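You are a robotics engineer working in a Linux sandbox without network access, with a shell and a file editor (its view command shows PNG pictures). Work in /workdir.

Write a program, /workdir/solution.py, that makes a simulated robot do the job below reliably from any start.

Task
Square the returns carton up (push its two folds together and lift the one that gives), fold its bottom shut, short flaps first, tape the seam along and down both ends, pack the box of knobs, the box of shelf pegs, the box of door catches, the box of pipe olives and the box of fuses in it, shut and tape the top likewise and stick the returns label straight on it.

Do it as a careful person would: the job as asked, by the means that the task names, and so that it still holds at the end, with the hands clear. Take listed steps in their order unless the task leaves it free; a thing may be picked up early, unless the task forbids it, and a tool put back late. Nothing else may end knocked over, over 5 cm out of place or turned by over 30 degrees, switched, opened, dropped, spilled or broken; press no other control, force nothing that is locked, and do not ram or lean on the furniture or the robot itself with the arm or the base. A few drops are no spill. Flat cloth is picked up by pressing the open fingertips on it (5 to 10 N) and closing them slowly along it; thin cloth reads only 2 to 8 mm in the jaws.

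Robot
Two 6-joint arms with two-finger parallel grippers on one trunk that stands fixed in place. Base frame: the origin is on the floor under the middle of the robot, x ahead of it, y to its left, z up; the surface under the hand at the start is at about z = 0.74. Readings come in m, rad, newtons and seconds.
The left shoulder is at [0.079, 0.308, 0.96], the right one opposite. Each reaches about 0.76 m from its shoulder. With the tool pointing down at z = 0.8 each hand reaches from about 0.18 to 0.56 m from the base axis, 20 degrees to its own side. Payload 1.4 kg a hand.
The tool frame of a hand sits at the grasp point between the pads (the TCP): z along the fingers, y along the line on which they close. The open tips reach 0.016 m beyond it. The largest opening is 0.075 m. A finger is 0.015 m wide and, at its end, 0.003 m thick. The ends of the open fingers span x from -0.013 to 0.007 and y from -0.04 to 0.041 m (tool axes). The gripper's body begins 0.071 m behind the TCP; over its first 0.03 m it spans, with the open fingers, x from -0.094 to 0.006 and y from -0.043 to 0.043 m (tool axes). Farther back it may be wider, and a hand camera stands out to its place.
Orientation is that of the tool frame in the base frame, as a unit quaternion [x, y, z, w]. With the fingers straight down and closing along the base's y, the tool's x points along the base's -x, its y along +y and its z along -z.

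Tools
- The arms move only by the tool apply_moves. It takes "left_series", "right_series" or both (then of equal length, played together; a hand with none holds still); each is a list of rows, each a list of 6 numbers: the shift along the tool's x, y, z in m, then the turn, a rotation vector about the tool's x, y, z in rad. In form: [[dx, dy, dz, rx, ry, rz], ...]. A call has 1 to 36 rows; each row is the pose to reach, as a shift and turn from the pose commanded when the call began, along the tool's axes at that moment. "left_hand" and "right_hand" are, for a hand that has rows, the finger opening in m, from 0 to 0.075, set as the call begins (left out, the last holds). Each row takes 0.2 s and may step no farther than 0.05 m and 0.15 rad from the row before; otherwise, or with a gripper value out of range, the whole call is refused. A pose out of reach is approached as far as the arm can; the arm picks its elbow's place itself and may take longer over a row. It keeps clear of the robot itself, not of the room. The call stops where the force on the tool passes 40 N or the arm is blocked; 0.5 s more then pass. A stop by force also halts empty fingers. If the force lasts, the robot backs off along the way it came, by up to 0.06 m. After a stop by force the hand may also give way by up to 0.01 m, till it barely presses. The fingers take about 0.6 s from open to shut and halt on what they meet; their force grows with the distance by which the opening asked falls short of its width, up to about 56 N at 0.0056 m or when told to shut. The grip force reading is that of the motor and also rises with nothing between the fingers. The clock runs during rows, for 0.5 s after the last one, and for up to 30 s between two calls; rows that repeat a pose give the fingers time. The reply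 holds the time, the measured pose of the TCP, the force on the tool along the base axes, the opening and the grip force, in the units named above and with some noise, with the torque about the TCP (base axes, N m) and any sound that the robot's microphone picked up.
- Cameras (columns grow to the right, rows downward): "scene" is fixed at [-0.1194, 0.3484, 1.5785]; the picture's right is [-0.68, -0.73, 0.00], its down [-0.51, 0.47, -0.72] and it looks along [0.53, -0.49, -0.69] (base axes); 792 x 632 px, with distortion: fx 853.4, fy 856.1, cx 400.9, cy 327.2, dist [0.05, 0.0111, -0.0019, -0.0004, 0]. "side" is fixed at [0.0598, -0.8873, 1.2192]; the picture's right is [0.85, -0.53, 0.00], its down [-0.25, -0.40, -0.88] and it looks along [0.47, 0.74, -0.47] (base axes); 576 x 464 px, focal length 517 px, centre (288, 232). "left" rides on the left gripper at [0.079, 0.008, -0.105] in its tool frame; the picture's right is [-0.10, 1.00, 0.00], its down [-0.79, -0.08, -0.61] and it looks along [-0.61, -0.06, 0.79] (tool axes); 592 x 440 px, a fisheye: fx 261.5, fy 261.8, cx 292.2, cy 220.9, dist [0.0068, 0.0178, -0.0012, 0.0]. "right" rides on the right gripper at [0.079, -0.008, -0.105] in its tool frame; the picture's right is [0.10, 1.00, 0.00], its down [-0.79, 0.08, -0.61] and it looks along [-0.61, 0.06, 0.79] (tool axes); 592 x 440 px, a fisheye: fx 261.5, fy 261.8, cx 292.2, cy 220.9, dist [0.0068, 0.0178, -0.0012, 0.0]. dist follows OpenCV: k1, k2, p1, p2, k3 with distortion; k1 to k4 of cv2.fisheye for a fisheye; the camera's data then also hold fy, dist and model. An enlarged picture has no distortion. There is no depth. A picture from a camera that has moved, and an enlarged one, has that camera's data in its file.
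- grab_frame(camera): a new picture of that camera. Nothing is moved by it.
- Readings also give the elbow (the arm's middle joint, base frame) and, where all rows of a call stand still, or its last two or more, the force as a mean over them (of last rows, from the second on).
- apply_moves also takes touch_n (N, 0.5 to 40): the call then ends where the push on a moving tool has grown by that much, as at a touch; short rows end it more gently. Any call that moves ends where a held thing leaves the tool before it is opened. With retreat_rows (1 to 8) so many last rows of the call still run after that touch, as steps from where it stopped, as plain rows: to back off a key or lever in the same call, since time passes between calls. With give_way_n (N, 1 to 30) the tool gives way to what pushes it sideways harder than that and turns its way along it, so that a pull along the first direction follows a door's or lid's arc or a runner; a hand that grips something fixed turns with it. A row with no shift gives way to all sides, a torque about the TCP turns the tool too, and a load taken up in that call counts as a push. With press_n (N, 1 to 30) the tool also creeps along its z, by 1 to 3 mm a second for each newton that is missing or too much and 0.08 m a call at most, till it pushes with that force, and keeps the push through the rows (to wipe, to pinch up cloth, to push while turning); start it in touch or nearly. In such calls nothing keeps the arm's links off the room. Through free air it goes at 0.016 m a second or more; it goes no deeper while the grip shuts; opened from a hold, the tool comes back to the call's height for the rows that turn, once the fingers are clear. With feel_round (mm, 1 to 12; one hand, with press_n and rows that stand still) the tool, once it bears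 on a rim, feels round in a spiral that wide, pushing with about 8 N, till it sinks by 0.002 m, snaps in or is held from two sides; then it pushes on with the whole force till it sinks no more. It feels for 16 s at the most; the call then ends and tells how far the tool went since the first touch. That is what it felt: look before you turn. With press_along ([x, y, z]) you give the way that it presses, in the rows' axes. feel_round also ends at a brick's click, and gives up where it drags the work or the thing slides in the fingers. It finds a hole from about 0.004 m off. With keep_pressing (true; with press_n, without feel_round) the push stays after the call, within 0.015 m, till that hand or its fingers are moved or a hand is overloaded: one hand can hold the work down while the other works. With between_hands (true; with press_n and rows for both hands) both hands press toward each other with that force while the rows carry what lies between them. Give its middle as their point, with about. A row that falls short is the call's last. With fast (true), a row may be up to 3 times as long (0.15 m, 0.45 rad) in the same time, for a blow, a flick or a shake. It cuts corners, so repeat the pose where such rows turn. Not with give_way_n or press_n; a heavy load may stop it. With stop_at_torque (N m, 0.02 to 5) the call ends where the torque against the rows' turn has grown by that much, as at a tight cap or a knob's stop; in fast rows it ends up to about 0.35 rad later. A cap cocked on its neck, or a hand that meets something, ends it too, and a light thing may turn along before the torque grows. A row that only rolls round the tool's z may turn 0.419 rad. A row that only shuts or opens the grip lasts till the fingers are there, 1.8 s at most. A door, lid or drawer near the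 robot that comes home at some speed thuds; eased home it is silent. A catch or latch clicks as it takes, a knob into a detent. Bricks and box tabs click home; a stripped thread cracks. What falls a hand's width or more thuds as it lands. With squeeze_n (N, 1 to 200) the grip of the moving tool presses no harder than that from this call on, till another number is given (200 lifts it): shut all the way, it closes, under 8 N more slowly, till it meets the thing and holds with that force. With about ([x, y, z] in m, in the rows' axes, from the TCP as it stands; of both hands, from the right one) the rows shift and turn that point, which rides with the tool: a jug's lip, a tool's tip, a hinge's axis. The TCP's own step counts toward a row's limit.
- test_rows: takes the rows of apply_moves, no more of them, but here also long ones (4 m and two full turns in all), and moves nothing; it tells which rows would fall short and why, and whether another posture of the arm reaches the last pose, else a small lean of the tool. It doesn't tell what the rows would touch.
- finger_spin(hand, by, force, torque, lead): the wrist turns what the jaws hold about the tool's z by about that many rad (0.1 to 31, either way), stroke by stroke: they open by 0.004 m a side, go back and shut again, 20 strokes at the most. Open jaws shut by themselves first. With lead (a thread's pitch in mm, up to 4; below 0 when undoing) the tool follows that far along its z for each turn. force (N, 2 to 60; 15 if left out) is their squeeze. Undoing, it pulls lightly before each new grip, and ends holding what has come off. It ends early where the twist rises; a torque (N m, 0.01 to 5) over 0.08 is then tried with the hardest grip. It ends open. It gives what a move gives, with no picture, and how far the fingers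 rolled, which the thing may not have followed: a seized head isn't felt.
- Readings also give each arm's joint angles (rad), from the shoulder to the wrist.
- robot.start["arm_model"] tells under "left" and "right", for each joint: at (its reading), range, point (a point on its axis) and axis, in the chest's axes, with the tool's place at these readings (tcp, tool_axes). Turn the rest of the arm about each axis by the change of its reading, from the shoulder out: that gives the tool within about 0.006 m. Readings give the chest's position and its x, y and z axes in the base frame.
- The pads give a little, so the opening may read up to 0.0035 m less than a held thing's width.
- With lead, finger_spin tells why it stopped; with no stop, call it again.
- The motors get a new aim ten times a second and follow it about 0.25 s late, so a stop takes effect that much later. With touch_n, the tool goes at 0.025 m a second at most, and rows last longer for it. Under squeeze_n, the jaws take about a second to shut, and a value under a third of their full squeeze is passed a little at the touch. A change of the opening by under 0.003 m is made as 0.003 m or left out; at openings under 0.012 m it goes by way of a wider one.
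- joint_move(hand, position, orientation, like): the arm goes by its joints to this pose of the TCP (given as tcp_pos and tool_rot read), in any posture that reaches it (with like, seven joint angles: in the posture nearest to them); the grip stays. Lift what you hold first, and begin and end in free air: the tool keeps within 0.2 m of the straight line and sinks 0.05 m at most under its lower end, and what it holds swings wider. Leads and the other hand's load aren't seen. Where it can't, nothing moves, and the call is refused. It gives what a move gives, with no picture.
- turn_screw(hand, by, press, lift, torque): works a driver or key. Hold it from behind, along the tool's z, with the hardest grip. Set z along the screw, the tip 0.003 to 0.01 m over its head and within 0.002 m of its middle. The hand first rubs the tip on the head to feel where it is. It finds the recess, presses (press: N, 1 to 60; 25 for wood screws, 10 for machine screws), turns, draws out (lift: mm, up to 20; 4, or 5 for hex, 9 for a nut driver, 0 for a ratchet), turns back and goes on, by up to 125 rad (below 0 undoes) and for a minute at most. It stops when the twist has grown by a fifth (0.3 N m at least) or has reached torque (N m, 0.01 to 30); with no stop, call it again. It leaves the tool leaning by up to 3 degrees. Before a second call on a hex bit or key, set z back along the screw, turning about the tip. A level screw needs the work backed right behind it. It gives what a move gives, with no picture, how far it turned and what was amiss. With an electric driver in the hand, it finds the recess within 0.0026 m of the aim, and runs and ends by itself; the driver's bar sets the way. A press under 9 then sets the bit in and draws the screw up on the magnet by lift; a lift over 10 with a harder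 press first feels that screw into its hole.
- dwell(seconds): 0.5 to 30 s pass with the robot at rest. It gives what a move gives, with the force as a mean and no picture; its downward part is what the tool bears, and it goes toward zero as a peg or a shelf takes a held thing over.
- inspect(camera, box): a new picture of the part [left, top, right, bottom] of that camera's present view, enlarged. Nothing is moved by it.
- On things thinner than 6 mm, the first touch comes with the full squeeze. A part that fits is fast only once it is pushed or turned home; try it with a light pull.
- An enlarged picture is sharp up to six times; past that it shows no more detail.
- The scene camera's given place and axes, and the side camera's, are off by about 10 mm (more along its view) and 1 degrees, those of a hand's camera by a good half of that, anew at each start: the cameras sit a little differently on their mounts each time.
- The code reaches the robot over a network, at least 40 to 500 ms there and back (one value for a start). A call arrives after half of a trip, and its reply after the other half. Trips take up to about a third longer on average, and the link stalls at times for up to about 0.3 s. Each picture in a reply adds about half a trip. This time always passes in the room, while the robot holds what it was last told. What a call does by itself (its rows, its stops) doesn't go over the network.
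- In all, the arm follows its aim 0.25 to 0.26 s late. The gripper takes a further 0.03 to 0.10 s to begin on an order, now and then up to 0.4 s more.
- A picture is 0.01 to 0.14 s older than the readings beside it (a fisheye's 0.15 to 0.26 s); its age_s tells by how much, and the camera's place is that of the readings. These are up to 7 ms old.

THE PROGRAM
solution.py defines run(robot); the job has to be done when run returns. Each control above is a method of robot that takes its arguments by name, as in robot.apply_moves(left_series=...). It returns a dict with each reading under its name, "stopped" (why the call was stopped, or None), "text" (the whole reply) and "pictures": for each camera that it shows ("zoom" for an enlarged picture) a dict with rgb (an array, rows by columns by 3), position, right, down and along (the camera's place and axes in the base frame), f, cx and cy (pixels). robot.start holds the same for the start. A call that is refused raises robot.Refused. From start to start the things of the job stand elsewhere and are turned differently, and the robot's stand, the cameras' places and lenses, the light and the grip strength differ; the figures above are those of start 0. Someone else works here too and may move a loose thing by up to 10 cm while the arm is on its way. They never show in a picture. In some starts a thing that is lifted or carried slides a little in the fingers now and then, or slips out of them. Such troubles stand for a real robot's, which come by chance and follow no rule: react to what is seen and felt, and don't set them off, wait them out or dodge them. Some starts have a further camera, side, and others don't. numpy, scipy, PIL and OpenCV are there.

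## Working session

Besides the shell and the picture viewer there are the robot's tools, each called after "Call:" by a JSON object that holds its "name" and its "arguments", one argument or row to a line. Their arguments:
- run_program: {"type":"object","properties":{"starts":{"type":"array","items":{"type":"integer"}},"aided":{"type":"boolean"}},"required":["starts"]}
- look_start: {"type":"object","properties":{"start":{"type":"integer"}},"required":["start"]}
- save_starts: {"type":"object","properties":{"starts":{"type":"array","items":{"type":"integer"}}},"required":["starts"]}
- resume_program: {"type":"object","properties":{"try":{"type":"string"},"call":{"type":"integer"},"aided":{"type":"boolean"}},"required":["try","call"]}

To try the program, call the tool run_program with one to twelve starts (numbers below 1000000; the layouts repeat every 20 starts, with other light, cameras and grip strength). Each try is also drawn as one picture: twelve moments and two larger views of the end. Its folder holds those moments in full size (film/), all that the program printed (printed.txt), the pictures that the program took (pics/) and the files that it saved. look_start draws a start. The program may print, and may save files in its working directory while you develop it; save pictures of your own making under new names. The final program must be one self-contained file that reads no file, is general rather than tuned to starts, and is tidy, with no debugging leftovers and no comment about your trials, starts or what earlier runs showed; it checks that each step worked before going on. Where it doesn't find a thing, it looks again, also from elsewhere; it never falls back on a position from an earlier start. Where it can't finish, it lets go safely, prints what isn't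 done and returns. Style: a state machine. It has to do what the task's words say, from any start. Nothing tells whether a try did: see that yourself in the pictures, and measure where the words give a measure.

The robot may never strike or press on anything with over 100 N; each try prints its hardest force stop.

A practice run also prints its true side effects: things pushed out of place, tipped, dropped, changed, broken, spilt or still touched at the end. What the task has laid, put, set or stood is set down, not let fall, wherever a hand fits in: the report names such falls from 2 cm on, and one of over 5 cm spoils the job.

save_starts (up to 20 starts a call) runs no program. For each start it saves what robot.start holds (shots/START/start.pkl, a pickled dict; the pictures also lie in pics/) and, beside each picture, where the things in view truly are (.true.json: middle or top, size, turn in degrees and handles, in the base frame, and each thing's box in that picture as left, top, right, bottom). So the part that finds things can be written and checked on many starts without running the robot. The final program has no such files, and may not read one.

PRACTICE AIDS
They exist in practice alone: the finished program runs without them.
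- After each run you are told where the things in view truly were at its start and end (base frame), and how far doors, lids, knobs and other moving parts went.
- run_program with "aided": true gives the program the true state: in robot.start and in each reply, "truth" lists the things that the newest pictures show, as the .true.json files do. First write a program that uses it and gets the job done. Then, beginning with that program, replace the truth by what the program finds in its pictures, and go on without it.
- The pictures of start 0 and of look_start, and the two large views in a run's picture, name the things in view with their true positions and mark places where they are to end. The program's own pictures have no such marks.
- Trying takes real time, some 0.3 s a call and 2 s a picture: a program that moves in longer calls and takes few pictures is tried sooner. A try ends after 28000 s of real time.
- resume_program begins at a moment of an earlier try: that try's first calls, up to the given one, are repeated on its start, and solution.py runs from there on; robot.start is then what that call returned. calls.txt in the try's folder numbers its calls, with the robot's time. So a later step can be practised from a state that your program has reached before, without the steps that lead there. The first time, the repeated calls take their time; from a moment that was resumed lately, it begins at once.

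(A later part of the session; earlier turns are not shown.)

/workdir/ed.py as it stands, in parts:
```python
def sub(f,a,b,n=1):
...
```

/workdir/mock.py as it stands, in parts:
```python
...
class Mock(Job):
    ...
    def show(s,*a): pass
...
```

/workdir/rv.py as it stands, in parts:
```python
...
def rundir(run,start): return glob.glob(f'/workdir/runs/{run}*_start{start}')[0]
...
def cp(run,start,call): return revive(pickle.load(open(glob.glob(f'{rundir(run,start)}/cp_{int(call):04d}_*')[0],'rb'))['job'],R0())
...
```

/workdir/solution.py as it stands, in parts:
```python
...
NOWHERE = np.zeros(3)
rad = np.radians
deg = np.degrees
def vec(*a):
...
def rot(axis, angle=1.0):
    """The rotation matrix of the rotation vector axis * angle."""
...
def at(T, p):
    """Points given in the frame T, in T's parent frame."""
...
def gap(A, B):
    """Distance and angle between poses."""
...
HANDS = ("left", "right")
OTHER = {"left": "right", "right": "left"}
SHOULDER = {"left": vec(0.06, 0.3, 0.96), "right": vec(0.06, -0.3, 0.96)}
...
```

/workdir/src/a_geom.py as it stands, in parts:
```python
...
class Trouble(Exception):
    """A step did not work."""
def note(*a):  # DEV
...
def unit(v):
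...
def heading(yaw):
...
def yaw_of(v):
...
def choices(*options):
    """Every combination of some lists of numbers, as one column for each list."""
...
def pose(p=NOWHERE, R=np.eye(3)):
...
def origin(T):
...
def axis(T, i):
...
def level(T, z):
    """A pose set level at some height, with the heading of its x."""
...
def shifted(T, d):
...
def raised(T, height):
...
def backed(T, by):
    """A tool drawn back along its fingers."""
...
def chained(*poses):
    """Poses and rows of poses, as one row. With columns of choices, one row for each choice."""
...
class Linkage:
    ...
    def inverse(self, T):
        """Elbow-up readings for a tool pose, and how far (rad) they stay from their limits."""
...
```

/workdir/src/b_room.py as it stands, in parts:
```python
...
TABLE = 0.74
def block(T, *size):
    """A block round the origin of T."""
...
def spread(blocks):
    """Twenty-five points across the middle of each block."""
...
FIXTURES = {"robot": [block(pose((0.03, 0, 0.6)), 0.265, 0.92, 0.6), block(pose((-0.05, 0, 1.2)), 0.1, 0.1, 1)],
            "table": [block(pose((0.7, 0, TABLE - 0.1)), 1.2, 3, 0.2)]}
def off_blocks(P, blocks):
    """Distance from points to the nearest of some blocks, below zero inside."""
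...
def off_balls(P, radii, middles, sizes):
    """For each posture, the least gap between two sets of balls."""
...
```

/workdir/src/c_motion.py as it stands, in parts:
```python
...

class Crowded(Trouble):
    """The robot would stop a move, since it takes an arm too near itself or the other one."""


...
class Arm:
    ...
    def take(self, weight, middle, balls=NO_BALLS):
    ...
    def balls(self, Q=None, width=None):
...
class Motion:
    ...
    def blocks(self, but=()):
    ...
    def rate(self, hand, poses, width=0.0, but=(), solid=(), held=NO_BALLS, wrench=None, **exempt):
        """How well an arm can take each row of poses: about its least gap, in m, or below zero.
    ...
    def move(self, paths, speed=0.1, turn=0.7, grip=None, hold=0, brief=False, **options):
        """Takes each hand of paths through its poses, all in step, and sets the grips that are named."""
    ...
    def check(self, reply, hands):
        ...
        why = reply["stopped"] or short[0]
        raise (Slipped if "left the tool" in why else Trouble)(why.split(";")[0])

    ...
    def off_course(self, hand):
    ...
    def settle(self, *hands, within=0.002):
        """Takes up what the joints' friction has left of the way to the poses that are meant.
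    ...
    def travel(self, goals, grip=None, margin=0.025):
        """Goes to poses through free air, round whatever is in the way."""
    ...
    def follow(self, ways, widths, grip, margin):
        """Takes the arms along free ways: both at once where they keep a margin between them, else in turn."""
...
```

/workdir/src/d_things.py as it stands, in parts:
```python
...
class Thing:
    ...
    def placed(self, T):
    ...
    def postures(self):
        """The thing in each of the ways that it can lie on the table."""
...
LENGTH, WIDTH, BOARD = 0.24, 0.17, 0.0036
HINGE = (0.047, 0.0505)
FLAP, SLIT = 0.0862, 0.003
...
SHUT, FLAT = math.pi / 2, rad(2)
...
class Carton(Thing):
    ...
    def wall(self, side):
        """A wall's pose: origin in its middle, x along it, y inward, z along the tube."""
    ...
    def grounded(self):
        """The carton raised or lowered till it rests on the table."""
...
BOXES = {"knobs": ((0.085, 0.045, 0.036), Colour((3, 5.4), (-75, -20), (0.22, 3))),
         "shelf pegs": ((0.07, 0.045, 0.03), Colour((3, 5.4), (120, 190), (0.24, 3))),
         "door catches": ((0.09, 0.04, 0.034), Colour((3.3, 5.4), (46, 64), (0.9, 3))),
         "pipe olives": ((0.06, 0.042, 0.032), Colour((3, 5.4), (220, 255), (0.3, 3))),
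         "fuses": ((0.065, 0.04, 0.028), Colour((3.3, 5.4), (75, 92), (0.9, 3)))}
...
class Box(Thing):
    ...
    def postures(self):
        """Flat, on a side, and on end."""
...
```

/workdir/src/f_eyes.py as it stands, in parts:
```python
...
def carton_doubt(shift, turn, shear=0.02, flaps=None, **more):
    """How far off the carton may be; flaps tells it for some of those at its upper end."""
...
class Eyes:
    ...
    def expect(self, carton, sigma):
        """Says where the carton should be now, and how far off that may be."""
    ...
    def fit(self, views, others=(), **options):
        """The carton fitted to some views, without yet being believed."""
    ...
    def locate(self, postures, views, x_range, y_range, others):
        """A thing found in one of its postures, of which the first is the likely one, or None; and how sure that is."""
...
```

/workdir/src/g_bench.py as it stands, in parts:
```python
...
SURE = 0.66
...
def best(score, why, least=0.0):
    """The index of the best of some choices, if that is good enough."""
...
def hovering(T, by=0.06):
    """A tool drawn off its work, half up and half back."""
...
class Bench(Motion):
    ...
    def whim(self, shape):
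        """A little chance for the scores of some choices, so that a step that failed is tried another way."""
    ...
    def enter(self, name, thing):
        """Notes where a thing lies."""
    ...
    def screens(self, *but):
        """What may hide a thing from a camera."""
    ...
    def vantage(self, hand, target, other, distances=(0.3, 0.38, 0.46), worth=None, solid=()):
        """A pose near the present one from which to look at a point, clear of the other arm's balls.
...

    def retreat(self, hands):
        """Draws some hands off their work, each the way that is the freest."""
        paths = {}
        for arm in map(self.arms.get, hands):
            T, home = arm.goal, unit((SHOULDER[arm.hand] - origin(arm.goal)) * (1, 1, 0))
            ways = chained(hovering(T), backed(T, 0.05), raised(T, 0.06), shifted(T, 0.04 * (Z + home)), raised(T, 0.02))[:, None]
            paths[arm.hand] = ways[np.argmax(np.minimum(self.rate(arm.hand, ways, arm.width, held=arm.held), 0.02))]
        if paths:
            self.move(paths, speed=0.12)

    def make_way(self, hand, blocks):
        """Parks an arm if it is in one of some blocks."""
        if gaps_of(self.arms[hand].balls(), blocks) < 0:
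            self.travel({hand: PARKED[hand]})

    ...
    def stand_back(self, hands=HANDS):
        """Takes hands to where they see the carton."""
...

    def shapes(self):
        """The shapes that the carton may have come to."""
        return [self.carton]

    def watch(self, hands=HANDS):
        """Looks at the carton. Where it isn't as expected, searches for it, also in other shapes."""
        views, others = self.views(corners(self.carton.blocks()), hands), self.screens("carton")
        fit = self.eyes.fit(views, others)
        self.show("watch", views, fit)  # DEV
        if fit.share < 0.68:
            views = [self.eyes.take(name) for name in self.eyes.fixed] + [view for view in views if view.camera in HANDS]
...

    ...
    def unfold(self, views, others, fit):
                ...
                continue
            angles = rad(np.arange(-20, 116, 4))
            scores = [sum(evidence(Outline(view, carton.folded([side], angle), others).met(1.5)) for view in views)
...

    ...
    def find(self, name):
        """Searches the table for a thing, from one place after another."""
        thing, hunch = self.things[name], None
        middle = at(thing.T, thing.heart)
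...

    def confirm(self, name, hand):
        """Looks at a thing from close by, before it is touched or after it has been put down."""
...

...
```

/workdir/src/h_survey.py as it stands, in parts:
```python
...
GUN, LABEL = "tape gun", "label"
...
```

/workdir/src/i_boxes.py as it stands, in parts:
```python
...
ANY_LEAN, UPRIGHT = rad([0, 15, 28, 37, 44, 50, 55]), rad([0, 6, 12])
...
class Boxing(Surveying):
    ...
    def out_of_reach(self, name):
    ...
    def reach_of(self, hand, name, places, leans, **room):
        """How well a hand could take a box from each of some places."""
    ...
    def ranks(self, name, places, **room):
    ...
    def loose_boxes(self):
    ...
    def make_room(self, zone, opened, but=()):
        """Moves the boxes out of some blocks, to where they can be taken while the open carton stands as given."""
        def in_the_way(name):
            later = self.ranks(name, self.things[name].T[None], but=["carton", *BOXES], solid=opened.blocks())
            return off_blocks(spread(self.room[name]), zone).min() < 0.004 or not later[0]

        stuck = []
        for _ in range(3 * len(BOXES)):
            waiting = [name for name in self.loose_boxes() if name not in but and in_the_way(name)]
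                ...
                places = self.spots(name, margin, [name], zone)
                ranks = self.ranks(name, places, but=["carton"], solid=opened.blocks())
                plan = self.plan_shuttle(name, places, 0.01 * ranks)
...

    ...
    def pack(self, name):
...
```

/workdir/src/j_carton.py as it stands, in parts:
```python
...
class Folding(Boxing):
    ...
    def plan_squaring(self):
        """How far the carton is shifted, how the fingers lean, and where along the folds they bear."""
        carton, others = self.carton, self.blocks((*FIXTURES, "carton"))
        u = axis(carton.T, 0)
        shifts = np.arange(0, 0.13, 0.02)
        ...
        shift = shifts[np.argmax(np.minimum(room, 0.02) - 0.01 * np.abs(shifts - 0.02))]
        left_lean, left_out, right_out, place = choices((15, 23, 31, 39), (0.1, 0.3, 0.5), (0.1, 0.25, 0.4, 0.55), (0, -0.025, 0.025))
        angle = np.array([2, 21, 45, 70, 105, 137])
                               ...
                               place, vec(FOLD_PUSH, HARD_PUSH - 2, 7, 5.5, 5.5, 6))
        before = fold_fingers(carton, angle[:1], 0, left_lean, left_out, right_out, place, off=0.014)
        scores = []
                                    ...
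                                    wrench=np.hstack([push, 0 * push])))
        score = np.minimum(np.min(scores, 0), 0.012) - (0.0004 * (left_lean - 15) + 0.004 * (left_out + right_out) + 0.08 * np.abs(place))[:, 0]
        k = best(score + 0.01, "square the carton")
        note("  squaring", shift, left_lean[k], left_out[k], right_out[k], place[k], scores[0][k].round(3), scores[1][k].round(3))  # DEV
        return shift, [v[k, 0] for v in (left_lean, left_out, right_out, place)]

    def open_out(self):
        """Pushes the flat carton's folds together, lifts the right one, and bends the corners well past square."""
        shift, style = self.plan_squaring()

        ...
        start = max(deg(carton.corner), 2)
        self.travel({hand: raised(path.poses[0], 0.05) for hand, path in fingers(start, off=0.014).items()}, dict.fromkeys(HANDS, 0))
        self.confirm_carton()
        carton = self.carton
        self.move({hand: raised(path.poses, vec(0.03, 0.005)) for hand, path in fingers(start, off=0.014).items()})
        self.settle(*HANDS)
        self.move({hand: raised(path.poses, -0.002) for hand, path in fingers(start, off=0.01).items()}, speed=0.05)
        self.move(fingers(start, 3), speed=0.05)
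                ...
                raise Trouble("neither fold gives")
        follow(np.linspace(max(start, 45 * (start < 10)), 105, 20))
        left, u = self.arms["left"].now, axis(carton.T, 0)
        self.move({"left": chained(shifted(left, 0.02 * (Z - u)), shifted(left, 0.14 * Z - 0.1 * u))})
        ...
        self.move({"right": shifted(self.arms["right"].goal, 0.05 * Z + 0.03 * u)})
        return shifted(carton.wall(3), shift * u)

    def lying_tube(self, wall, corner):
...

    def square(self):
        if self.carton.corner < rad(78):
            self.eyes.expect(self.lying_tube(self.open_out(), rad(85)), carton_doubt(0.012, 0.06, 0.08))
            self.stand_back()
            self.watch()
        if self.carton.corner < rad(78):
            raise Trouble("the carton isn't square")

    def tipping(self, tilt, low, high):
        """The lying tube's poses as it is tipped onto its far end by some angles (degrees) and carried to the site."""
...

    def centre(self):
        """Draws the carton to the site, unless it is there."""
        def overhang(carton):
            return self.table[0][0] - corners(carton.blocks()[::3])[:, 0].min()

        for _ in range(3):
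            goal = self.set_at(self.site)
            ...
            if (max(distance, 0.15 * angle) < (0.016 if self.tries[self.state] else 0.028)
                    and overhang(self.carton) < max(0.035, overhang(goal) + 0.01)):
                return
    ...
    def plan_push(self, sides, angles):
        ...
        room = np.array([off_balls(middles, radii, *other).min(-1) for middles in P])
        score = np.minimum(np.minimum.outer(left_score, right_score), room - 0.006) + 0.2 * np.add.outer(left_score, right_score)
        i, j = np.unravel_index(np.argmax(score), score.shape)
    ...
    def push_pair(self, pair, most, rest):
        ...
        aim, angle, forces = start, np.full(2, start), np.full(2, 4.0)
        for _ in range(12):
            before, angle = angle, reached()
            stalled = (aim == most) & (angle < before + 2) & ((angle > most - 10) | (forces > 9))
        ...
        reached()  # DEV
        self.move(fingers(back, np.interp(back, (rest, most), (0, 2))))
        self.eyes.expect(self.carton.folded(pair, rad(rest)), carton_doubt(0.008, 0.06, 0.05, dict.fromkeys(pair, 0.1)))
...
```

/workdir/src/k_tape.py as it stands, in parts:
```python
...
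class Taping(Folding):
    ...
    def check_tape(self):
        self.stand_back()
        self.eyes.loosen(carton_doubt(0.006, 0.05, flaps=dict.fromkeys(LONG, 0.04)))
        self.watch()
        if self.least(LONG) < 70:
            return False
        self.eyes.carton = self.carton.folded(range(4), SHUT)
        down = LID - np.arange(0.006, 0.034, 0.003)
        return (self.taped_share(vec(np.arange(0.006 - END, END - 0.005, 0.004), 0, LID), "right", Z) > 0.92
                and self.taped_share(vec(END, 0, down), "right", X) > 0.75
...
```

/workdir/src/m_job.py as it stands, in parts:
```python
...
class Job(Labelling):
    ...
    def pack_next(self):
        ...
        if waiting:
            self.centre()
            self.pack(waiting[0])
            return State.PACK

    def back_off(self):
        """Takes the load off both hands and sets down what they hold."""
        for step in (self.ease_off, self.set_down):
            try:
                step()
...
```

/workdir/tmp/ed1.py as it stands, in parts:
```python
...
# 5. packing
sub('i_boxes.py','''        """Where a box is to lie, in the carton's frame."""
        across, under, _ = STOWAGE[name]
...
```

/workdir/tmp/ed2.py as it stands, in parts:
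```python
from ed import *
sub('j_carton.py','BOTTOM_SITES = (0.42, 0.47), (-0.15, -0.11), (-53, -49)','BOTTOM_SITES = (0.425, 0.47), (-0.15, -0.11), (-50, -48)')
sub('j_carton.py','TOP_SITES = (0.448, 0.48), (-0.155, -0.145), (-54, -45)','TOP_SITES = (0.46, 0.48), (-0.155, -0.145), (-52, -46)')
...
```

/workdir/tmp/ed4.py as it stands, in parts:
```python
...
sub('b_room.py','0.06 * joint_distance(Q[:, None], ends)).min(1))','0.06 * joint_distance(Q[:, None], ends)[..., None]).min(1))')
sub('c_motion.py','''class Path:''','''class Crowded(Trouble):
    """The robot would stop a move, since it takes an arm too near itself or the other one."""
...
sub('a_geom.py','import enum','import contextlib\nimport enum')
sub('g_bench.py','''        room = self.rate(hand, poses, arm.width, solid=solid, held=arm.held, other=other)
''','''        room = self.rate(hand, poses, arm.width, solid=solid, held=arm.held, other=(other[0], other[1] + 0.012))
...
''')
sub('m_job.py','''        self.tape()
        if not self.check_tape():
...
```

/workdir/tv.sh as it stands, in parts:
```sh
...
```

```bash
cd /workdir && ls runs/065_start197 | grep cp_; cat > tmp/v2.py <<'E'
from rv import *
a=cp('065',197,sorted(int(os.path.basename(f).split('_')[1]) for f in glob.glob(rundir('065',197)+'/cp_*SQUARE*'))[0])
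b=cp('065',197,412)
n='pipe olives'
for job in (a,b):
    print(origin(job.things[n].T).round(3), deg(yaw_of(axis(job.things[n].T,0))).round(), origin(job.things[LABEL].T).round(3))
    for cart in (open_carton(job.top_site), b.carton):
        for hand in HANDS:
            print(hand, job.reach_of(hand,n,job.things[n].T[None],ANY_LEAN,but=['carton',*BOXES],solid=cart.blocks()).round(4), end=' ')
        print(origin(cart.T).round(3), [round(deg(cart.flaps[1,k])) for k in range(4)])
    print([job.reach_of(hand,n,job.things[n].T[None],ANY_LEAN).round(4) for hand in HANDS], {k:origin(job.things[k].T).round(2) for k in job.loose_boxes()})
E
./py tmp/v2.py;  S='s/share \([0-9.]*\).* p \[\(.*\)\] wall.*yaw \(.*\) up/\1 [\2] yaw \3/'; W=200 ./tv.sh 065 197 "TROUBLE PACK" 14 1 1| sed "$S"
```

```text
cp_0000_SURVEY.pkl
cp_0031_CLEAR.pkl
cp_0064_SQUARE.pkl
cp_0085_STAND.pkl
cp_0102_BOTTOM_SHORT.pkl
cp_0145_BOTTOM_LONG.pkl
cp_0186_BOTTOM_TAPE.pkl
cp_0291_TURN.pkl
cp_0313_PACK.pkl
cp_0334_PACK.pkl
cp_0371_PACK.pkl
cp_0412_PACK.pkl
cp_0414_PACK.pkl
cp_0418_PACK.pkl
cp_0420_PACK.pkl
cp_0424_PACK.pkl
cp_0426_PACK.pkl
cp_0430_PACK.pkl
[0.538 0.014 0.756] 173.0 [0.529 0.152 0.815]
left [0.0077] right [0.0077] [ 0.46  -0.155  0.792] [0, 0, 0, 0]
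left [-0.0109] right [-0.0109] [ 0.469 -0.148  0.791] [-1, 0, 0, 0]
[array([0.0127]), array([0.0126])] {'knobs': array([0.32, 0.02, 0.76]), 'shelf pegs': array([0.38, 0.26, 0.76]), 'door catches': array([0.39, 0.15, 0.76]), 'pipe olives': array([0.54, 0.01, 0.76]), 'fuses': array([0.27, 0.1 , 0.75])}
[0.538 0.014 0.756] 173.0 [0.529 0.152 0.815]
left [0.0077] right [0.0077] [ 0.46  -0.155  0.792] [0, 0, 0, 0]
left [-0.0109] right [-0.0109] [ 0.469 -0.148  0.791] [-1, 0, 0, 0]
[array([-0.0109]), array([-0.0109])] {'pipe olives': array([0.54, 0.01, 0.76]), 'fuses': array([0.27, 0.1 , 0.75])}
[401] t=697.4 r p=[453,-157,983] e=[-1,0,1] a=0 F=[0,1,0] w=39/14
see watch [404] sc+le+ri 0.88 [ 0.469 -0.148  0.791] yaw -55.7 1.00 corner 91 flaps [-1, 0, 0, 0] TRUE [0.541, -0.096, 0.792] yaw -56
[405] t=702.1 r p=[431,-171,811] e=[-1,2,2] a=0 F=[2,1,0] w=39/14
[406] t=703.3 r p=[431,-173,805] e=[0,0,-3] a=0 F=[0,0,-1] w=39/14
[407] t=704.5 r p=[431,-173,806] e=[-1,0,-2] a=0 F=[0,0,-1] w=39/14
[408] t=706.4 r p=[427,-176,786] e=[0,1,7] a=1 F=[0,0,2] w=39/13
door catches short by 0.0036
[409] t=707.8 r p=[427,-176,784] e=[0,0,5] a=0 F=[2,0,5] w=47
[410] t=711.0 r p=[453,-158,978] e=[-1,0,-4] a=1 F=[-2,0,-2] w=47
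[411] t=713.3 r p=[393,-236,1010] e=[0,-2,-4] a=1 F=[2,0,1] w=47
see packed door catches [412] ri share 0.57 m 0.75 n 14 0.57 p [ 0.425 -0.18   0.765] yaw -56.0 TRUE [0.425, -0.179, 0.764] 123.0 0
=== PACK call 412 t=713.3 real 1848
packing pipe olives -1 ()
plan reach the pipe olives: -1.0000 (0 of 2)
!!! TROUBLE PACK the arms can't reach the pipe olives
[413] t=715.4 l p=[475,88,911] e=[-1,0,-1] a=0 F=[4,0,1] w=66 r p=[393,-237,1009] e=[0,-1,-2] a=0 F=[0,1,1] w=47
```

```bash
cd /workdir && cat > tmp/e2.py <<'E'
from ed import *
# --- motion
sub('c_motion.py','''class Crowded(Trouble):''','''class Blocked(Trouble):
    """An arm can't follow its command."""


class Crowded(Trouble):''')
sub('c_motion.py','''raise (Slipped if "left the tool" in why else Trouble)(why.split(";")[0])''','''raise (Slipped if "left the tool" in why else Blocked if "blocked" in why else Trouble)(why.split(";")[0])''')
# --- retreat
cut('g_bench.py','    def retreat(self, hands):','    def make_way','''    def retreat(self, hands):
        """Draws some hands off their work, each the way that is the freest and keeps off the other arm."""
        paths = {}
        for arm in map(self.arms.get, hands):
            T, other = arm.goal, self.arms[OTHER[arm.hand]]
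            home, away = (unit(way * (1, 1, 0)) for way in (SHOULDER[arm.hand] - origin(T), origin(T) - origin(other.goal)))
            ways = chained(hovering(T), backed(T, 0.05), raised(T, 0.06), shifted(T, 0.04 * (Z + [home, away])), raised(T, 0.02))
            apart = off_balls(*arm.balls(arm.linkage.inverse(ways)[0]), *other.balls())
            score = np.minimum(self.rate(arm.hand, ways[:, None], arm.width, held=arm.held), 0.02) + 0.5 * np.minimum(apart, 0.035)
            paths[arm.hand] = ways[np.argmax(score)]
        if paths:
            self.move(paths, speed=0.12)

''')
# --- watch
sub('g_bench.py','''    def watch(self, hands=HANDS):
        """Looks at the carton. Where it isn't as expected, searches for it, also in other shapes."""''','''    def watch(self, hands=HANDS, sure=0.68):
        """Looks at the carton. Where too little of its outline is as expected, searches for it, also in other shapes."""''')
sub('g_bench.py','if fit.share < 0.68:','if fit.share < sure:')
sub('g_bench.py','angles = rad(np.arange(-20, 116, 4))','angles = rad(np.arange(-20, 116 if self.state > State.STAND else 32, 4))')
sub('m_job.py','''            self.stand_back()
            self.watch()
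        if self.state in (State.SQUARE, State.STAND) and self.carton.corner < rad(45):
            return State.CLEAR
''','''            self.stand_back()
            self.watch(sure=0.8)
        if self.state in (State.SQUARE, State.STAND) and not self.on_end() and self.carton.corner < rad(78):
            return State.CLEAR if self.carton.corner < rad(45) else State.SQUARE
''')
cut('j_carton.py','    def shapes(self):','    def square','''    def shapes(self):
        carton, corners = self.carton, ()
        if self.state <= State.STAND and not self.on_end():
            corners = (2, 16, 32, 50, 68, 85, 102)
        rolls = (0, 1, 2, -1) if self.state is State.TURN else (0, 1) if State.STAND <= self.state < State.BOTTOM_TAPE else ()
        return [carton, *(self.lying_tube(carton.wall(3), rad(corner)) for corner in corners),
                *(carton.placed(level(carton.T, TABLE) @ pose(R=rot(X, k * SHUT))).grounded() for k in rolls)]

''')
sub('j_carton.py','carton, corners = self.carton, ()\n        if self.state <= State.STAND and not self.on_end():\n            corners = (2, 16, 32, 50, 68, 85, 102)\n','carton = self.carton\n        bends = (2, 16, 32, 50, 68, 85, 102) if self.state <= State.STAND and not self.on_end() else ()\n')
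sub('j_carton.py','rad(corner)) for corner in corners),','rad(bend)) for bend in bends),')
cut('j_carton.py','    def square(self):','    def tipping','''    def square(self):
        if self.carton.corner < rad(78):
            self.open_out()
            self.stand_back()
            self.watch(sure=0.8)
        if self.carton.corner < rad(78):
            raise Trouble("the carton isn't square")

''')
sub('j_carton.py','''        follow(np.linspace(max(start, 45 * (start < 10)), 105, 20))
''','''        left, u = None, axis(carton.T, 0)
        self.eyes.expect(self.lying_tube(shifted(carton.wall(3), shift * u), rad(85)), carton_doubt(0.012, 0.06, 0.08))
        follow(np.linspace(max(start, 45 * (start < 10)), 105, 20))
'''.replace('left, u = None, axis','u = axis'))
sub('j_carton.py','left, u = self.arms["left"].now, axis(carton.T, 0)','left = self.arms["left"].now')
sub('j_carton.py','''        return shifted(carton.wall(3), shift * u)
''','')
# squaring: gap choice and check of the descent
sub('j_carton.py','''        """How far the carton is shifted, how the fingers lean, and where along the folds they bear."""''','''        """How far the carton is shifted, how far off the folds the fingers come down, how they lean and where they bear."""''')
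sub('j_carton.py','left_lean, left_out, right_out, place = choices((15, 23, 31, 39), (0.1, 0.3, 0.5), (0.1, 0.25, 0.4, 0.55), (0, -0.025, 0.025))','left_lean, left_out, right_out, place, off = choices((15, 23, 31, 39), (0.1, 0.3, 0.5), (0.1, 0.25, 0.4, 0.55),\n                                                             (0, -0.025, 0.025), (0.014, 0.007))')
sub('j_carton.py','left_lean, left_out, right_out, place, off=0.014)','left_lean, left_out, right_out, place, off=off)')
sub('j_carton.py','''        score = np.minimum(np.min(scores, 0), 0.012) - (0.0004 * (left_lean - 15) + 0.004 * (left_out + right_out) + 0.08 * np.abs(place))[:, 0]
        k = best(score + 0.01, "square the carton")''','''        cost = 0.0004 * (left_lean - 15) + 0.004 * (left_out + right_out) + 0.08 * np.abs(place) - 0.3 * off
        k = best(np.minimum(np.min(scores, 0), 0.012) - cost[:, 0] + self.whim(len(cost)) + 0.008, "square the carton")''')
sub('j_carton.py','note("  squaring", shift, ','note("  squaring", shift, off[k], ')
sub('j_carton.py','return shift, [v[k, 0] for v in (left_lean, left_out, right_out, place)]','return shift, off[k, 0], [v[k, 0] for v in (left_lean, left_out, right_out, place)]')
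sub('j_carton.py','shift, style = self.plan_squaring()','shift, off, style = self.plan_squaring()')
sub('j_carton.py','for hand, path in fingers(start, off=0.014).items()}, dict','for hand, path in fingers(start, off=off).items()}, dict')
sub('j_carton.py','''for hand, path in fingers(start, off=0.014).items()})
        self.settle(*HANDS)
''','''for hand, path in fingers(start, off=off).items()})
        self.settle(*HANDS)
        if max(self.off_course(hand)[2] for hand in HANDS) > 0.012:
            raise Trouble("a finger doesn't get down beside its fold")
''')
sub('j_carton.py','fingers(start, off=0.01).items()}, speed=0.05)','fingers(start, off=0.7 * off).items()}, speed=0.05)')
# push_pair
sub('j_carton.py','room - 0.006) + 0.2 * np.add.outer','0.5 * (room - 0.015)) + 0.2 * np.add.outer')
cut('j_carton.py','''        for _ in range(12):
            before, angle = angle, reached()''','''        self.move(fingers(back, np.interp''','''        with contextlib.suppress(Blocked):
            for _ in range(12):
                before, angle = angle, reached()
                stalled = (aim == most) & (angle < before + 2) & ((angle > most - 10) | (forces > 7))
                if np.all((angle > most - 4) | stalled):
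                    break
                forces = np.clip(forces + 10 * rad(aim - angle - 4), 2, 10)
                angles = np.linspace(min(max(angle.min(), aim - 10), most), min(most, angle.min() + 30), 7)[1:]
                self.move(fingers(angles, forces), speed=0.09)
                aim = angles[-1]
            self.move(fingers(np.minimum(aim, angle + 8)[:, None], forces), hold=6)
        back = np.linspace(reached(), rest - 25, 12).T
''')
# find
cut('g_bench.py','        thing, hunch = self.things[name], None','    def confirm(self','''        thing, hunch, likely = self.things[name], None, None
        middle = at(thing.T, thing.heart)
        self.room.pop(name, None)
        for reach, offset in ((0.15, NOWHERE), (0.2, 0.05 * X), (0.2, -0.05 * X), (0.7, 0.15 * Y), (0.7, -0.15 * Y), (0.7, 0.1 * X)):
            target = at(hunch.T, hunch.heart) if hunch else middle + offset
            hand = "left" if target[1] > -0.1 else "right"
            self.make_way(OTHER[hand], [block(pose(target + 0.2 * Z), 0.2, 0.2, 0.4)])
            self.travel({hand: self.vantage(hand, target, self.arms[OTHER[hand]].balls(), (0.24, 0.3, 0.38), downward)})
            views = [self.eyes.take(camera) for camera in (*self.eyes.fixed, hand)]
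            spans = [np.clip(middle[i] + vec(-reach, reach), *limits) for i, limits in enumerate(self.table)]
            found, merit = self.eyes.locate(thing.postures(), views, *spans, self.screens())
            self.show("find " + name, views, self.eyes.last)  # DEV
            again = found and hunch and gap(found.T, hunch.T)[0] < 0.012
            if merit > SURE and (again or np.array_equal(found.size, thing.postures()[0].size)):
                return self.enter(name, found)
            hunch, likely = (None, found) if again else (found, likely)
        self.enter(name, likely or thing)
        if not likely:
            raise Trouble(f"the {name} can't be found")

''')
# room for reaching
sub('i_boxes.py','''        def in_the_way(name):
            later = self.ranks(name, self.things[name].T[None], but=["carton", *BOXES], solid=opened.blocks())''','''        def in_the_way(name):
            later = self.ranks(name, self.things[name].T[None], but=["carton", *BOXES], solid=solid)''')
sub('i_boxes.py','''        stuck = []
''','''        solid, stuck = [block(opened.T, LENGTH + 0.04, WIDTH + 0.04, 2 * (HINGE[1] + FLAP))], []
''')
sub('i_boxes.py','but=["carton"], solid=opened.blocks())','but=["carton"], solid=solid)')
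sub('j_carton.py','''        def overhang(carton):
            return self.table[0][0] - corners(carton.blocks()[::3])[:, 0].min()

''','')
sub('j_carton.py','and overhang(self.carton) < max(0.035, overhang(goal) + 0.01)','and self.overhang(self.carton) < max(0.035, self.overhang(goal) + 0.01)')
sub('j_carton.py','''    def centre(self):''','''    def overhang(self, carton):
        return self.table[0][0] - corners(carton.blocks()[::3])[:, 0].min()

    def draw_off(self, name):
        """Draws the carton away from a box, if that lets a hand get at the box."""
        goals = [self.carton.placed(T) for T in shifted(self.carton.T, 0.045 * heading(rad(np.arange(0, 360, 30))))]
        score = [min(off_blocks(spread(goal.blocks()[::3]), self.blocks((*FIXTURES, "carton"))).min(), 0.04 - self.overhang(goal),
                     max(self.reach_of(hand, name, self.things[name].T[None], ANY_LEAN, but=["carton"], solid=goal.blocks())[0]
                         for hand in HANDS)) for goal in goals]
        if max(score) > 0.004:
            self.draw_to(goals[int(np.argmax(score))])

    def centre(self):''')
sub('m_job.py','''            self.centre()
            self.pack(waiting[0])
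            return State.PACK''','''            self.centre()
            if not self.over_carton(waiting[0]) and self.out_of_reach(waiting[0]):
                self.draw_off(waiting[0])
            self.pack(waiting[0])
            if waiting[0] not in self.packed:
                raise Trouble(f"the {waiting[0]} isn't in the carton")
            self.tries[self.state] = 0
            return State.PACK''')
E
./py tmp/e2.py && cat src/k_tape.py
```

```text
# ----------------------------------------------------------------------------
# Taping. The right hand draws the gun over the carton from its +x end to its -x end, the handle leading,
# while the left hand holds the flaps and the carton down.
# ----------------------------------------------------------------------------
AT_END, ON_TOP, DOWN_THE_END = END + ROLLER, LID + ROLLER, LID - 0.052
HOLDING, STEADYING, BRACED = vec(2, 0, -15), vec(0, -2.5, -13), vec(-2, -1.5, -14)


def handle_grip(place, lean, side, cant=0.0):
    """The tool in the gun's frame, leaning toward the roller and canted round the handle.
    Its camera is on the roller's side, or (-1) on the other."""
    R = rot(X, cant) @ axes(vec(np.sin(lean), 0, -np.cos(lean)), x=times(side, X))
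    return pose(vec(place, HANDLE[1], 0.008 * np.abs(cant) - 0.002), R)


HANDLE_OPENING = 0.054
WORKING_GRIP = handle_grip(-0.19, rad(22), 1)


def gun_at(carton, x, z, tilt):
    """The gun with its roller at a place in the plane of the seam, its handle raised by some angle (degrees)."""
    ahead = vec(np.cos(rad(tilt)), 0, -np.sin(rad(tilt)))
    side = vec(np.sin(rad(tilt)), 0, np.cos(rad(tilt)))
    return carton.T @ pose(vec(x, 0, z), columns(ahead, side, np.cross(ahead, side)))


def gun_way(first, last):
    """Places, tilts and pushes of the gun: up the first end, along the top, over the edge, down the other end,
    the cut, and away."""
    x = vec(AT_END, AT_END, 0.075, 0, ROLLER - END, -END, -AT_END - 0.012, -AT_END, -AT_END, -AT_END - 0.03)
    z = vec(DOWN_THE_END, LID, *[ON_TOP] * 3, ON_TOP + 0.008, ON_TOP, *[DOWN_THE_END] * 3)
    tilt = vec(first, first, first - 20, (first + last) / 2 - 10, last + 10, last, last, last, 60, 55)
    return x, z, tilt, vec((-6, -6, 0, 0, 0, 0, 0, 6, 5, 0), 0, (0, 0, -7, -7, -7, 0, 0, 0, 0, 0))


class Taping(Folding):
    def rate_handle(self, poses):
        """How well the right hand can come down on the lying gun in each of some poses."""
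        return self.rate("right", chained(over(poses, 0.07), poses), HANDLE_OPENING, ("table", GUN), gripped=self.room["table"])

    def shift_gun(self, places, worth):
        """Takes the gun to the best of some places, or part of the way there: close over the table, or,
        if only a canted hand reaches it, along the table in a grip too light to roll it."""
        def way(place, share):
            return between(gun.T @ pose(HANDLE), place @ pose(HANDLE), share) @ pose(-HANDLE)

        gun, arm, shares, stages = self.things[GUN], self.arms["right"], vec(1, 0.65, 0.35), vec(0.25, 0.5, 0.75)
        keep = np.argsort(-worth)[:150]
        places, worth = way(places[keep, None], shares).reshape(-1, 4, 4), (worth[keep, None] - 0.1 * (1 - shares)).ravel()
        room = self.room_at(gun, way(places[:, None], np.append(stages, 1)).reshape(-1, 4, 4), [GUN]).reshape(-1, 4).min(1)
        free = room > min(self.room_at(gun, gun.T[None], [GUN])[0] - 0.004, 0.004)
        places, worth = places[free], worth[free]
        place, lean, side, cant = choices((-0.195, -0.235, -0.275), rad([-34, -22, -10, 0, 10, 22, 34, 46]), (1, -1),
                                          rad([0, -12, -28, -42, -54, 12, 28, 42]))
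        grips = handle_grip(place, lean, side, cant)
        picks = self.rate_handle(gun.T @ grips)
        picks[gaps_of(arm.balls(arm.linkage.inverse(gun.T @ grips[:, 0])[0], 0.02), [], gripped=gun.bounds()) < -0.008] = -1
        ease = 1.5 * np.minimum(picks, 0.016) + (0.2 * place - 0.04 * np.abs(cant) - 0.015 * np.abs(lean))[:, 0] + self.whim(len(picks))
        plans = [(-1,)]
        for i in [i for i in np.argsort(-ease) if picks[i] > 0.003 and len(places)]:
            room = np.minimum(self.rate_handle(places[:, None] @ grips[i]),
                              self.rate("right", way(places[:, None], stages) @ grips[i], 0.02, ("table", GUN)))
            score = np.where(room > 0.003, ease[i] + np.minimum(room, 0.014) + worth + 1, -1)
            if score.max() > 0:
                plans.append((score.max(), i, np.argmax(score)))
            if len(plans) > 10:
                break
        _, i, k = plans[best(np.array([plan[0] for plan in plans]), "shift the gun")]
        note("  gun to", origin(places[k]).round(3), deg(yaw_of(axis(places[k], 0))).round(), worth[k].round(3), picks[i].round(3), place[i], deg(lean[i]), side[i], deg(cant[i]))  # DEV
        dragged = abs(cant[i, 0]) > rad(20)
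        self.grasp("right", GUN, grips[i, 0], HANDLE_OPENING, squeeze=18 if dragged else None)
        gun = self.things[GUN]
        poses = way(places[k], np.linspace(0, 1, 9)) @ grips[i, 0]
        if dragged:
            arm.weight = 0.0
            self.move({"right": Path(poses, 2 * unit(origin(poses[-1]) - origin(poses[0])), NOWHERE)}, speed=0.06, turn=0.35, hold=1)
        else:
            self.move({"right": raised(poses, 0.012)}, speed=0.08, turn=0.5, hold=1)
        self.leave("right", places[k], HANDLE_OPENING)

    def gun_places(self, reach, turns):
        """Free places for the gun round the one where it was found, and how far they are from that."""
        line = np.linspace(-reach, reach, 15 if reach > 0.03 else 5)
        dx, dy, turn = choices(line, line, turns)
        middle = self.taken_from.get(GUN, self.things[GUN].T) @ pose(GUN_MIDDLE)
        places = (shifted(middle, vec(dx, dy, 0)) @ pose(R=rot(Z, turn)) @ pose(-GUN_MIDDLE))[:, 0]
        zone = [block(site, LENGTH + 0.3, WIDTH + 0.15, 0.3) for site in (self.bottom_site, self.top_site) if reach > 0.03]
        free = self.room_at(self.things[GUN], places, [GUN], zone) > 0.015
        return places[free], (np.hypot(dx, dy) + 0.08 * np.abs(turn))[free, 0]

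    def resting_places(self):
        """Places where the gun can be taken and laid down in the working grip."""
        places, far = self.gun_places(0.22, rad(np.arange(0, 101, 10)))
        room = self.rate_handle(places[:, None] @ WORKING_GRIP)
        return places[room > 0.008], (np.minimum(room, 0.018) - 0.1 * far)[room > 0.008]

    def take_gun(self):
        for _ in range(4):
            if self.rate_handle(self.things[GUN].T @ WORKING_GRIP[None, None])[0] < 0.004:
                self.shift_gun(*self.resting_places())
        self.pick("right", GUN, WORKING_GRIP, HANDLE_OPENING)

    def lay_gun(self):
        places, worth = self.resting_places()
        self.put("right", places[best(worth + 1, "lay the gun down")], HANDLE_OPENING)

    def stow_gun(self):
        """Puts the gun back as it was found."""
        for _ in range(5):
            distance, angle = gap(self.things[GUN].T @ pose(GUN_MIDDLE), self.taken_from[GUN] @ pose(GUN_MIDDLE))
            if distance < 0.026 and angle < rad(14):
                return
            places, far = self.gun_places(0.014, rad([-8, -4, 0, 4, 8]))
            self.shift_gun(places, -0.6 * far)
        raise Trouble("the gun isn't back in its place")

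    def plan_taping(self, carton):
        """The gun's tilts at the two ends, and the left hand's holds: across the seam, beside it, and behind the gun.
        The last has to be near the middle, or the gun would spin the carton round it."""
        shut, right, left = carton.folded(range(4), SHUT), self.arms["right"], self.arms["left"]
        balls = Gun().balls()
        held = np.column_stack([at(inv(WORKING_GRIP), balls[:, :3]), balls[:, 3]])
        first, last = choices((95, 100, 105, 110), (20, 25, 30, 35))
        x, z, tilt, push = gun_way(first[:, 0], last[:, 0])
        poses = gun_at(carton, x, z, tilt) @ WORKING_GRIP
        wrench = Path(poses, np.tile(along(carton.T, push), (len(poses), 1)), origin(inv(WORKING_GRIP))).wrench.reshape(len(poses), -1, 6)
        room = self.rate("right", poses, 0.02, ["carton", GUN], touched=shut.blocks(), held=held, wrench=wrench)
        k = int(np.argmax(np.minimum(room, 0.015) - 0.0002 * (np.abs(first - 105) + np.abs(last - 30))[:, 0]))
        postures = right.bearing(poses[k], wrench[k])
        (middles, radii), (commanded, _) = (right.linkage.balls(Q, 0.02, held) for Q in postures)

        def hold(poses, width, force, stages, cost, **exempt):
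            """The robot keeps the arms apart as they are commanded, which is well ahead of where they press."""
            other = middles[stages].reshape(-1, 3), np.tile(radii, len(middles[stages]))
            wrench = np.append(along(carton.T, force), NOWHERE)
            room = np.minimum(self.rate("left", chained(raised(poses, 0.073), poses), width, ["carton", GUN], other=other, **exempt),
                              self.rate("left", poses, width, list(self.room), wrench=wrench))
            told = left.bearing(poses[:, 0], wrench)[1]
            strain = left.strain(poses[:, 0], told)
            room, fine = np.minimum(room, 0.1 - 0.095 * strain), room > -0.01
            told_other = commanded[stages, :FINGERS.stop].reshape(-1, 3), np.tile(radii[:FINGERS.stop], len(middles[stages]))
            for Q in (told[fine], left.linkage.inverse(raised(poses[fine, 0], 0.035))[0]):
                P, sizes = left.balls(Q)
                room[fine] = np.minimum(room[fine], off_balls(P[:, :BODY.start], sizes[:BODY.start], *told_other) - 0.023)
            i = int(np.argmax(2 * np.minimum(room, 0.016) - 0.014 * strain - cost[:, 0] + self.whim(len(cost))))
            return room[i], inv(carton.T) @ poses[i, 0]

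        x, lean, tip, turn, face = choices((-0.01, -0.03, -0.05, -0.07), rad(np.arange(0, 46, 5)), rad([-8, 0, 8]), rad([-15, 0, 15]), (0, math.pi))
        across = hold(carton.T @ tip_at(vec(x, 0, LID), rot(X, tip) @ aimed(turn, lean, face)), OPEN, 1.2 * HOLDING, slice(3),
                      0.05 * np.abs(x + 0.03) + 0.02 * np.abs(tip) + 0.015 * np.abs(turn), gripped=shut.blocks())
        x, yaw, lean, roll = choices((-0.1, -0.08, -0.06, -0.04, -0.02), rad(np.arange(-130, -19, 10)),
                                     rad(np.arange(30, 73, 7)), rad(np.arange(-180, 180, 30)))
        beside = hold(tip_at(at(carton.T, vec(x, 0.064, LID)), aimed(yaw, lean, roll)), 0, STEADYING, slice(2, 7),
                      0.1 * np.abs(x + 0.04), touched=shut.blocks())
        x, y, yaw, lean, roll = choices((-0.07, -0.05, -0.03), (0.012, 0.03, 0.048), rad(np.arange(-140, -59, 10)),
                                        rad(np.arange(35, 71, 7)), rad(np.arange(-180, 180, 30)))
        behind = hold(tip_at(at(carton.T, vec(x, y, LID)), aimed(yaw, lean, roll)), 0, BRACED, slice(6, None),
                      0.15 * np.abs(x + 0.03) + 0.4 * y, touched=shut.blocks())
        rooms, holds = zip(across, beside, behind)
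        note("  taping", first[k], last[k], room[k].round(3), *(f"| {r:.3f} {at(T, TIP)[:2].round(3)} {axis(T, 2).round(2)}" for r, T in zip(rooms, holds)))  # DEV
        return min(room[k], *rooms), (first[k, 0], last[k, 0]), holds

    def set_for_taping(self):
        """Where the arms have little room for taping the carton, draws it to a place at the site where they have more."""
        self.watch()
        for _ in range(2):
            room = self.plan_taping(self.carton)[0]
            if room > (0.01, 0.005)[self.tries[self.state] % 2] and gap(self.carton.T, self.set_at(self.site).T)[0] < 0.05:
                return
            goals = [self.set_at(nudged(self.site, vec(x, -0.004, 0, 0, 0, rad(turn))))
                     for x, turn in ((0.004, 1), (0.014, 4), (-0.01, -1), (0.025, 6))]
            rooms = np.array([self.plan_taping(goal)[0] for goal in goals]) - 0.001 * np.arange(len(goals))
            if rooms.max() < min(room + 0.003, 0.01):
                return
            self.draw_to(goals[np.argmax(rooms)])

    def hold_flaps(self, hold):
        """Presses both long flaps down with the open left hand, then narrows it to the seam."""
        self.travel({"left": raised(self.carton.T @ hold, 0.072)}, {"left": OPEN}, margin=0.015)
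        self.confirm_carton(["left"])
        T, push = self.carton.T @ hold, along(self.carton.T, HOLDING)
        self.move({"left": raised(T, 0.066)})
        self.settle("left")
        self.move({"left": Path(raised(T, vec(0.045, 0.02, 0)), times(vec(0.13, 0.67, 1.2), push))}, speed=0.06)
        if self.off_course("left")[2] > 0.018:
            raise Trouble("the flaps haven't gone down")
        self.eyes.expect(self.carton.folded(range(4), SHUT), carton_doubt(0.006, 0.04, 0.03, dict.fromkeys(LONG, 0.05)))
        self.watch(["left"])
        aside = abs(at(inv(self.carton.T) @ self.arms["left"].now, TIP)[1])
        note("  hold aside", round(aside, 4))  # DEV
        if aside > 0.016:
            raise Trouble("the left hand has slid off the seam")
        self.move({"left": Path(T, push)}, grip={"left": 0.028 + 1.6 * aside}, hold=3)
        self.eyes.expect(self.carton.folded(range(4), SHUT), carton_doubt(0.004, 0.03, 0.02))

    def gauge_gun(self):
        """Looks at the gun in the hand, for where its roller is."""
        name, grip, width = self.holding["right"]
        tool = self.arms["right"].now
        gun = HeldGun(tool, grip)
        views = self.views(corners(gun.bounds()))
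        for view in views:
            view.screen = view.screen[:-len(self.arms["right"].held)]
        fit = self.eyes.refine(gun, views, vec(0.003, 0.001, 0.003, 0.01, 0.05, 0.01), self.screens(), starts=(30, 4, 1))
        self.show("gauge", views, fit)  # DEV
        note("  roller in hand off by", (1000 * at(inv(gun.T), origin(fit.thing.T))).round(1))  # DEV
        if fit.share < 0.25:
            raise Slipped("the gun has slipped in the hand")
        if fit.share > 0.4:
            self.holding["right"] = name, inv(fit.thing.T) @ tool, width

    def roller(self):
        """Where the gun's roller is, in the carton's frame."""
        p = origin(inv(self.carton.T) @ self.arms["right"].now @ inv(self.holding["right"][1]))
        note("    roller", (1000 * p).round(), self.heard.count("rip"), "snap" in self.heard)  # DEV
        return p

    def draw(self, x, z, tilt, push=NOWHERE, speed=0.04, lead=NOWHERE, brace=None, hold=0):
        """Takes the roller through some places with some push, and has the left hand change its own to brace."""
        grip = self.holding["right"][1]
        poses = shifted(gun_at(self.carton, np.atleast_1d(x), z, np.asarray(tilt, float)) @ grip, along(self.carton.T, lead))
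        paths = {"right": Path(poses, along(self.carton.T, push), origin(inv(grip)))}
        if brace is not None:
            paths["left"] = Path(self.arms["left"].goal, along(self.carton.T, brace))
        self.move(paths, speed, 0.45, hold=hold)
        self.check_hold("right")

    def roll_end(self, end, start, stop, tilt, brace):
        """Rolls up or down an end of the carton; again, if the roller slips over the edge or too little tape
        is heard to come off. Gives the roller's distance along the carton."""
        for attempt, force in enumerate((6, 6.5, 7)):
            self.heard = []
            self.draw(end * (AT_END + 0.012), start, tilt, speed=0.06)
            self.settle("right")
            self.draw(end * (AT_END - 0.006), start, tilt)
            x, lead = self.roller()[0], NOWHERE
            for share in (0.5, 1):
                self.draw(x, start, tilt, -end * share * force * X, 0.08, lead, brace)
                there = self.roller()
                lead = -min(2 * max(there[2] - start, 0), 0.025) * Z
                if abs(there[0] - x) > 0.02:
                    start -= 0.005 * (start > stop)
                    break
            else:
                self.draw(x, stop, tilt, -end * force * X, lead=lead * (start < stop), hold=1)
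                there = self.roller()
                if abs(there[0] - x) < 0.02 and (self.heard.count("rip") >= 2 or attempt):
                    return x
            clear = there[2] + 0.012 * (there[2] > LID)
            self.draw(vec(there[0], end * (AT_END + 0.012)), clear, tilt, speed=0.08)
            self.eyes.loosen(carton_doubt(0.005, 0.05))
            self.watch(["left"])
        raise Trouble("the roller doesn't stay on the carton's end")

    def roll_top(self, start, places, z, tilts, lead=NOWHERE):
        """Presses the roller on the seam, rolls it from place to place, steering by where it has got to,
        and eases it off."""
        self.draw(start, z, np.interp(start, *tilts), vec(-1, 0, -8), 0.08, lead * Y, hold=1)
        for x in places:
            self.draw(x, z, np.interp(x, *tilts), -7.5 * Z, 0.05, lead)
            there = self.roller()
            lead = np.clip(lead + (vec(x, 0, 0) - there) * (0.8, 0.6, 0), -0.02, 0.02)
            if abs(there[0] - x) > 0.045 or abs(there[1]) > 0.03 or there[2] < z - 0.025:
                raise Trouble("the roller has left the seam")
        self.draw(there[0], z, np.interp(x, *tilts), speed=0.08)
        return lead

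    def start_strip(self, first, on_top):
        """Tapes up the first end and over the edge. Gives the roller's height on the top, and its lead there."""
        self.gauge_gun()
        self.watch()
        x = self.roll_end(1, DOWN_THE_END, LID - 0.012, first, HOLDING + 0.5 * X)
        self.draw(x, self.roller()[2], first, speed=0.08, brace=HOLDING - X)
        self.heard = []
        self.draw(vec(x + 0.004, x, END - 0.012), vec(LID, LID + 0.026, LID + 0.022), first - vec(0, 5, 10), speed=0.06)
        self.settle("right")
        self.draw(END - 0.012, ON_TOP - 0.006, first - 10)
        z = min(self.roller()[2], ON_TOP - 0.002)
        lead = self.roll_top(END - 0.012, (0.085, 0.062), z, on_top)
        if "rip" not in self.heard:
            raise Trouble("no tape comes off on the seam")
        return z, lead

    def tape(self):
        """One strip: up the first end, along the seam, down the other end, and the cut."""
        self.set_for_taping()
        self.take_gun()
        score, (first, last), (across, beside, behind) = self.plan_taping(self.carton)
        best(np.array([score + 0.006]), "tape the carton where it stands")
        xs, zs, tilts, _ = gun_way(first, last)
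        self.approach("right", gun_at(self.carton, xs[:3] + vec(0.035, 0, 0), zs[:3], tilts[:3]) @ WORKING_GRIP, margin=0.018)
        self.check_hold("right")
        unheld, on_top = self.carton, (xs[4:0:-1], tilts[4:0:-1])
        try:
            self.hold_flaps(across)
            z, lead = self.start_strip(first, on_top)
        except Trouble:
            self.eyes.expect(unheld.placed(self.carton.T), carton_doubt(0.004, 0.03))
            raise
        self.shift_hold(beside)
        self.roll_top(self.roller()[0] + 0.005, (0.025, -0.015, -0.055, -0.085, -0.1, xs[4]), z, on_top, lead)
        self.draw(xs[5:7], z + vec(0.008, 0), last, speed=0.06)
        self.shift_hold(behind)
        x = self.roll_end(-1, z - 0.023, DOWN_THE_END, last, BRACED)
        self.cut(x)
        self.taped = self.state
        self.draw(x - vec(0, 0.03), DOWN_THE_END, 55, speed=0.08, brace=STEADYING)
        self.lift_left()
        self.travel({"left": PARKED["left"]})
        self.draw(x - 0.035, LID + 0.04, 55, speed=0.12)
        self.lay_gun()

    def lift_left(self):
        T = self.arms["left"].now
        self.move({"left": chained(T, raised(T, 0.055))}, speed=0.12)

    def shift_hold(self, hold):
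        """Takes the left hand off the carton and presses it down elsewhere with a fingertip."""
        self.lift_left()
        self.travel({"left": raised(self.carton.T @ hold, 0.035)}, {"left": 0}, margin=0.012)
        self.eyes.loosen(carton_doubt(0.004, 0.04, flaps=dict.fromkeys(LONG, 0.06)))
        self.watch(["left"])
        T = self.carton.T @ hold
        self.move({"left": Path(chained(raised(T, 0.02), T, T), times(vec(0, 0, 1), along(self.carton.T, STEADYING)))}, speed=0.08)

    def cut(self, x):
        """Tilts the gun against the end till its blade is heard to part the tape."""
        self.heard = []
        for tilt, force in ((45, 4), (56, 5), (66, 6), (75, 6)):
            there = self.roller()[0]
            if "snap" in self.heard:
                return
            if there > x + 0.03:
                raise Trouble("the roller has slipped off the carton's end")
            self.draw(there, DOWN_THE_END, tilt, force * X, speed=0.05)

    def taped_share(self, line, hand, normal):
        """How much of a line on the carton shows tape: it has another colour than the card beside it, or a glare."""
        P = at(self.carton.T, line[:, None, None] + times([(-0.01, -0.014, -0.037, -0.046), (0.01, 0.014, 0.037, 0.046)], Y) + 0.002 * normal)
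        self.face(hand, P[::4, 0, 0], along(self.carton.T, normal), 0.7)
        view = self.eyes.take(hand)
        tones, seen = view.sample(P, self.carton.blocks())
        more = tones[:, :, :2].mean(2) - tones[:, :, 2:].mean(2)
        more[..., 0] = 0.5 * np.maximum(more[..., 0], 0)
        seen = seen.all(2)
        shown = (norm(more) * seen).sum(1) > 0.06 * seen.sum(1)
        note("  tape", "".join("?" if not s.any() else str(int(np.clip(30 * m[s].mean(), 0, 9))) for m, s in zip(norm(more), seen)))  # DEV
        im = view.rgb.copy(); [cv2.circle(im, tuple(p.round().astype(int).tolist()), 1, (0, 255, 0), -1) for p in view.project(P[::3]).reshape(-1, 2)]; cv2.imwrite(f"see/{self.calls():04d}_tape.jpg", im[:, :, ::-1])  # DEV
        return shown[seen.any(1)].mean() if seen.any() else 0.0

    def check_tape(self):
        self.stand_back()
        self.eyes.loosen(carton_doubt(0.006, 0.05, flaps=dict.fromkeys(LONG, 0.04)))
        self.watch()
        if self.least(LONG) < 70:
            return False
        self.eyes.carton = self.carton.folded(range(4), SHUT)
        down = LID - np.arange(0.006, 0.034, 0.003)
        return (self.taped_share(vec(np.arange(0.006 - END, END - 0.005, 0.004), 0, LID), "right", Z) > 0.92
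                and self.taped_share(vec(END, 0, down), "right", X) > 0.75
                and self.taped_share(vec(-END, 0, down), "left", -X) > 0.75)
```

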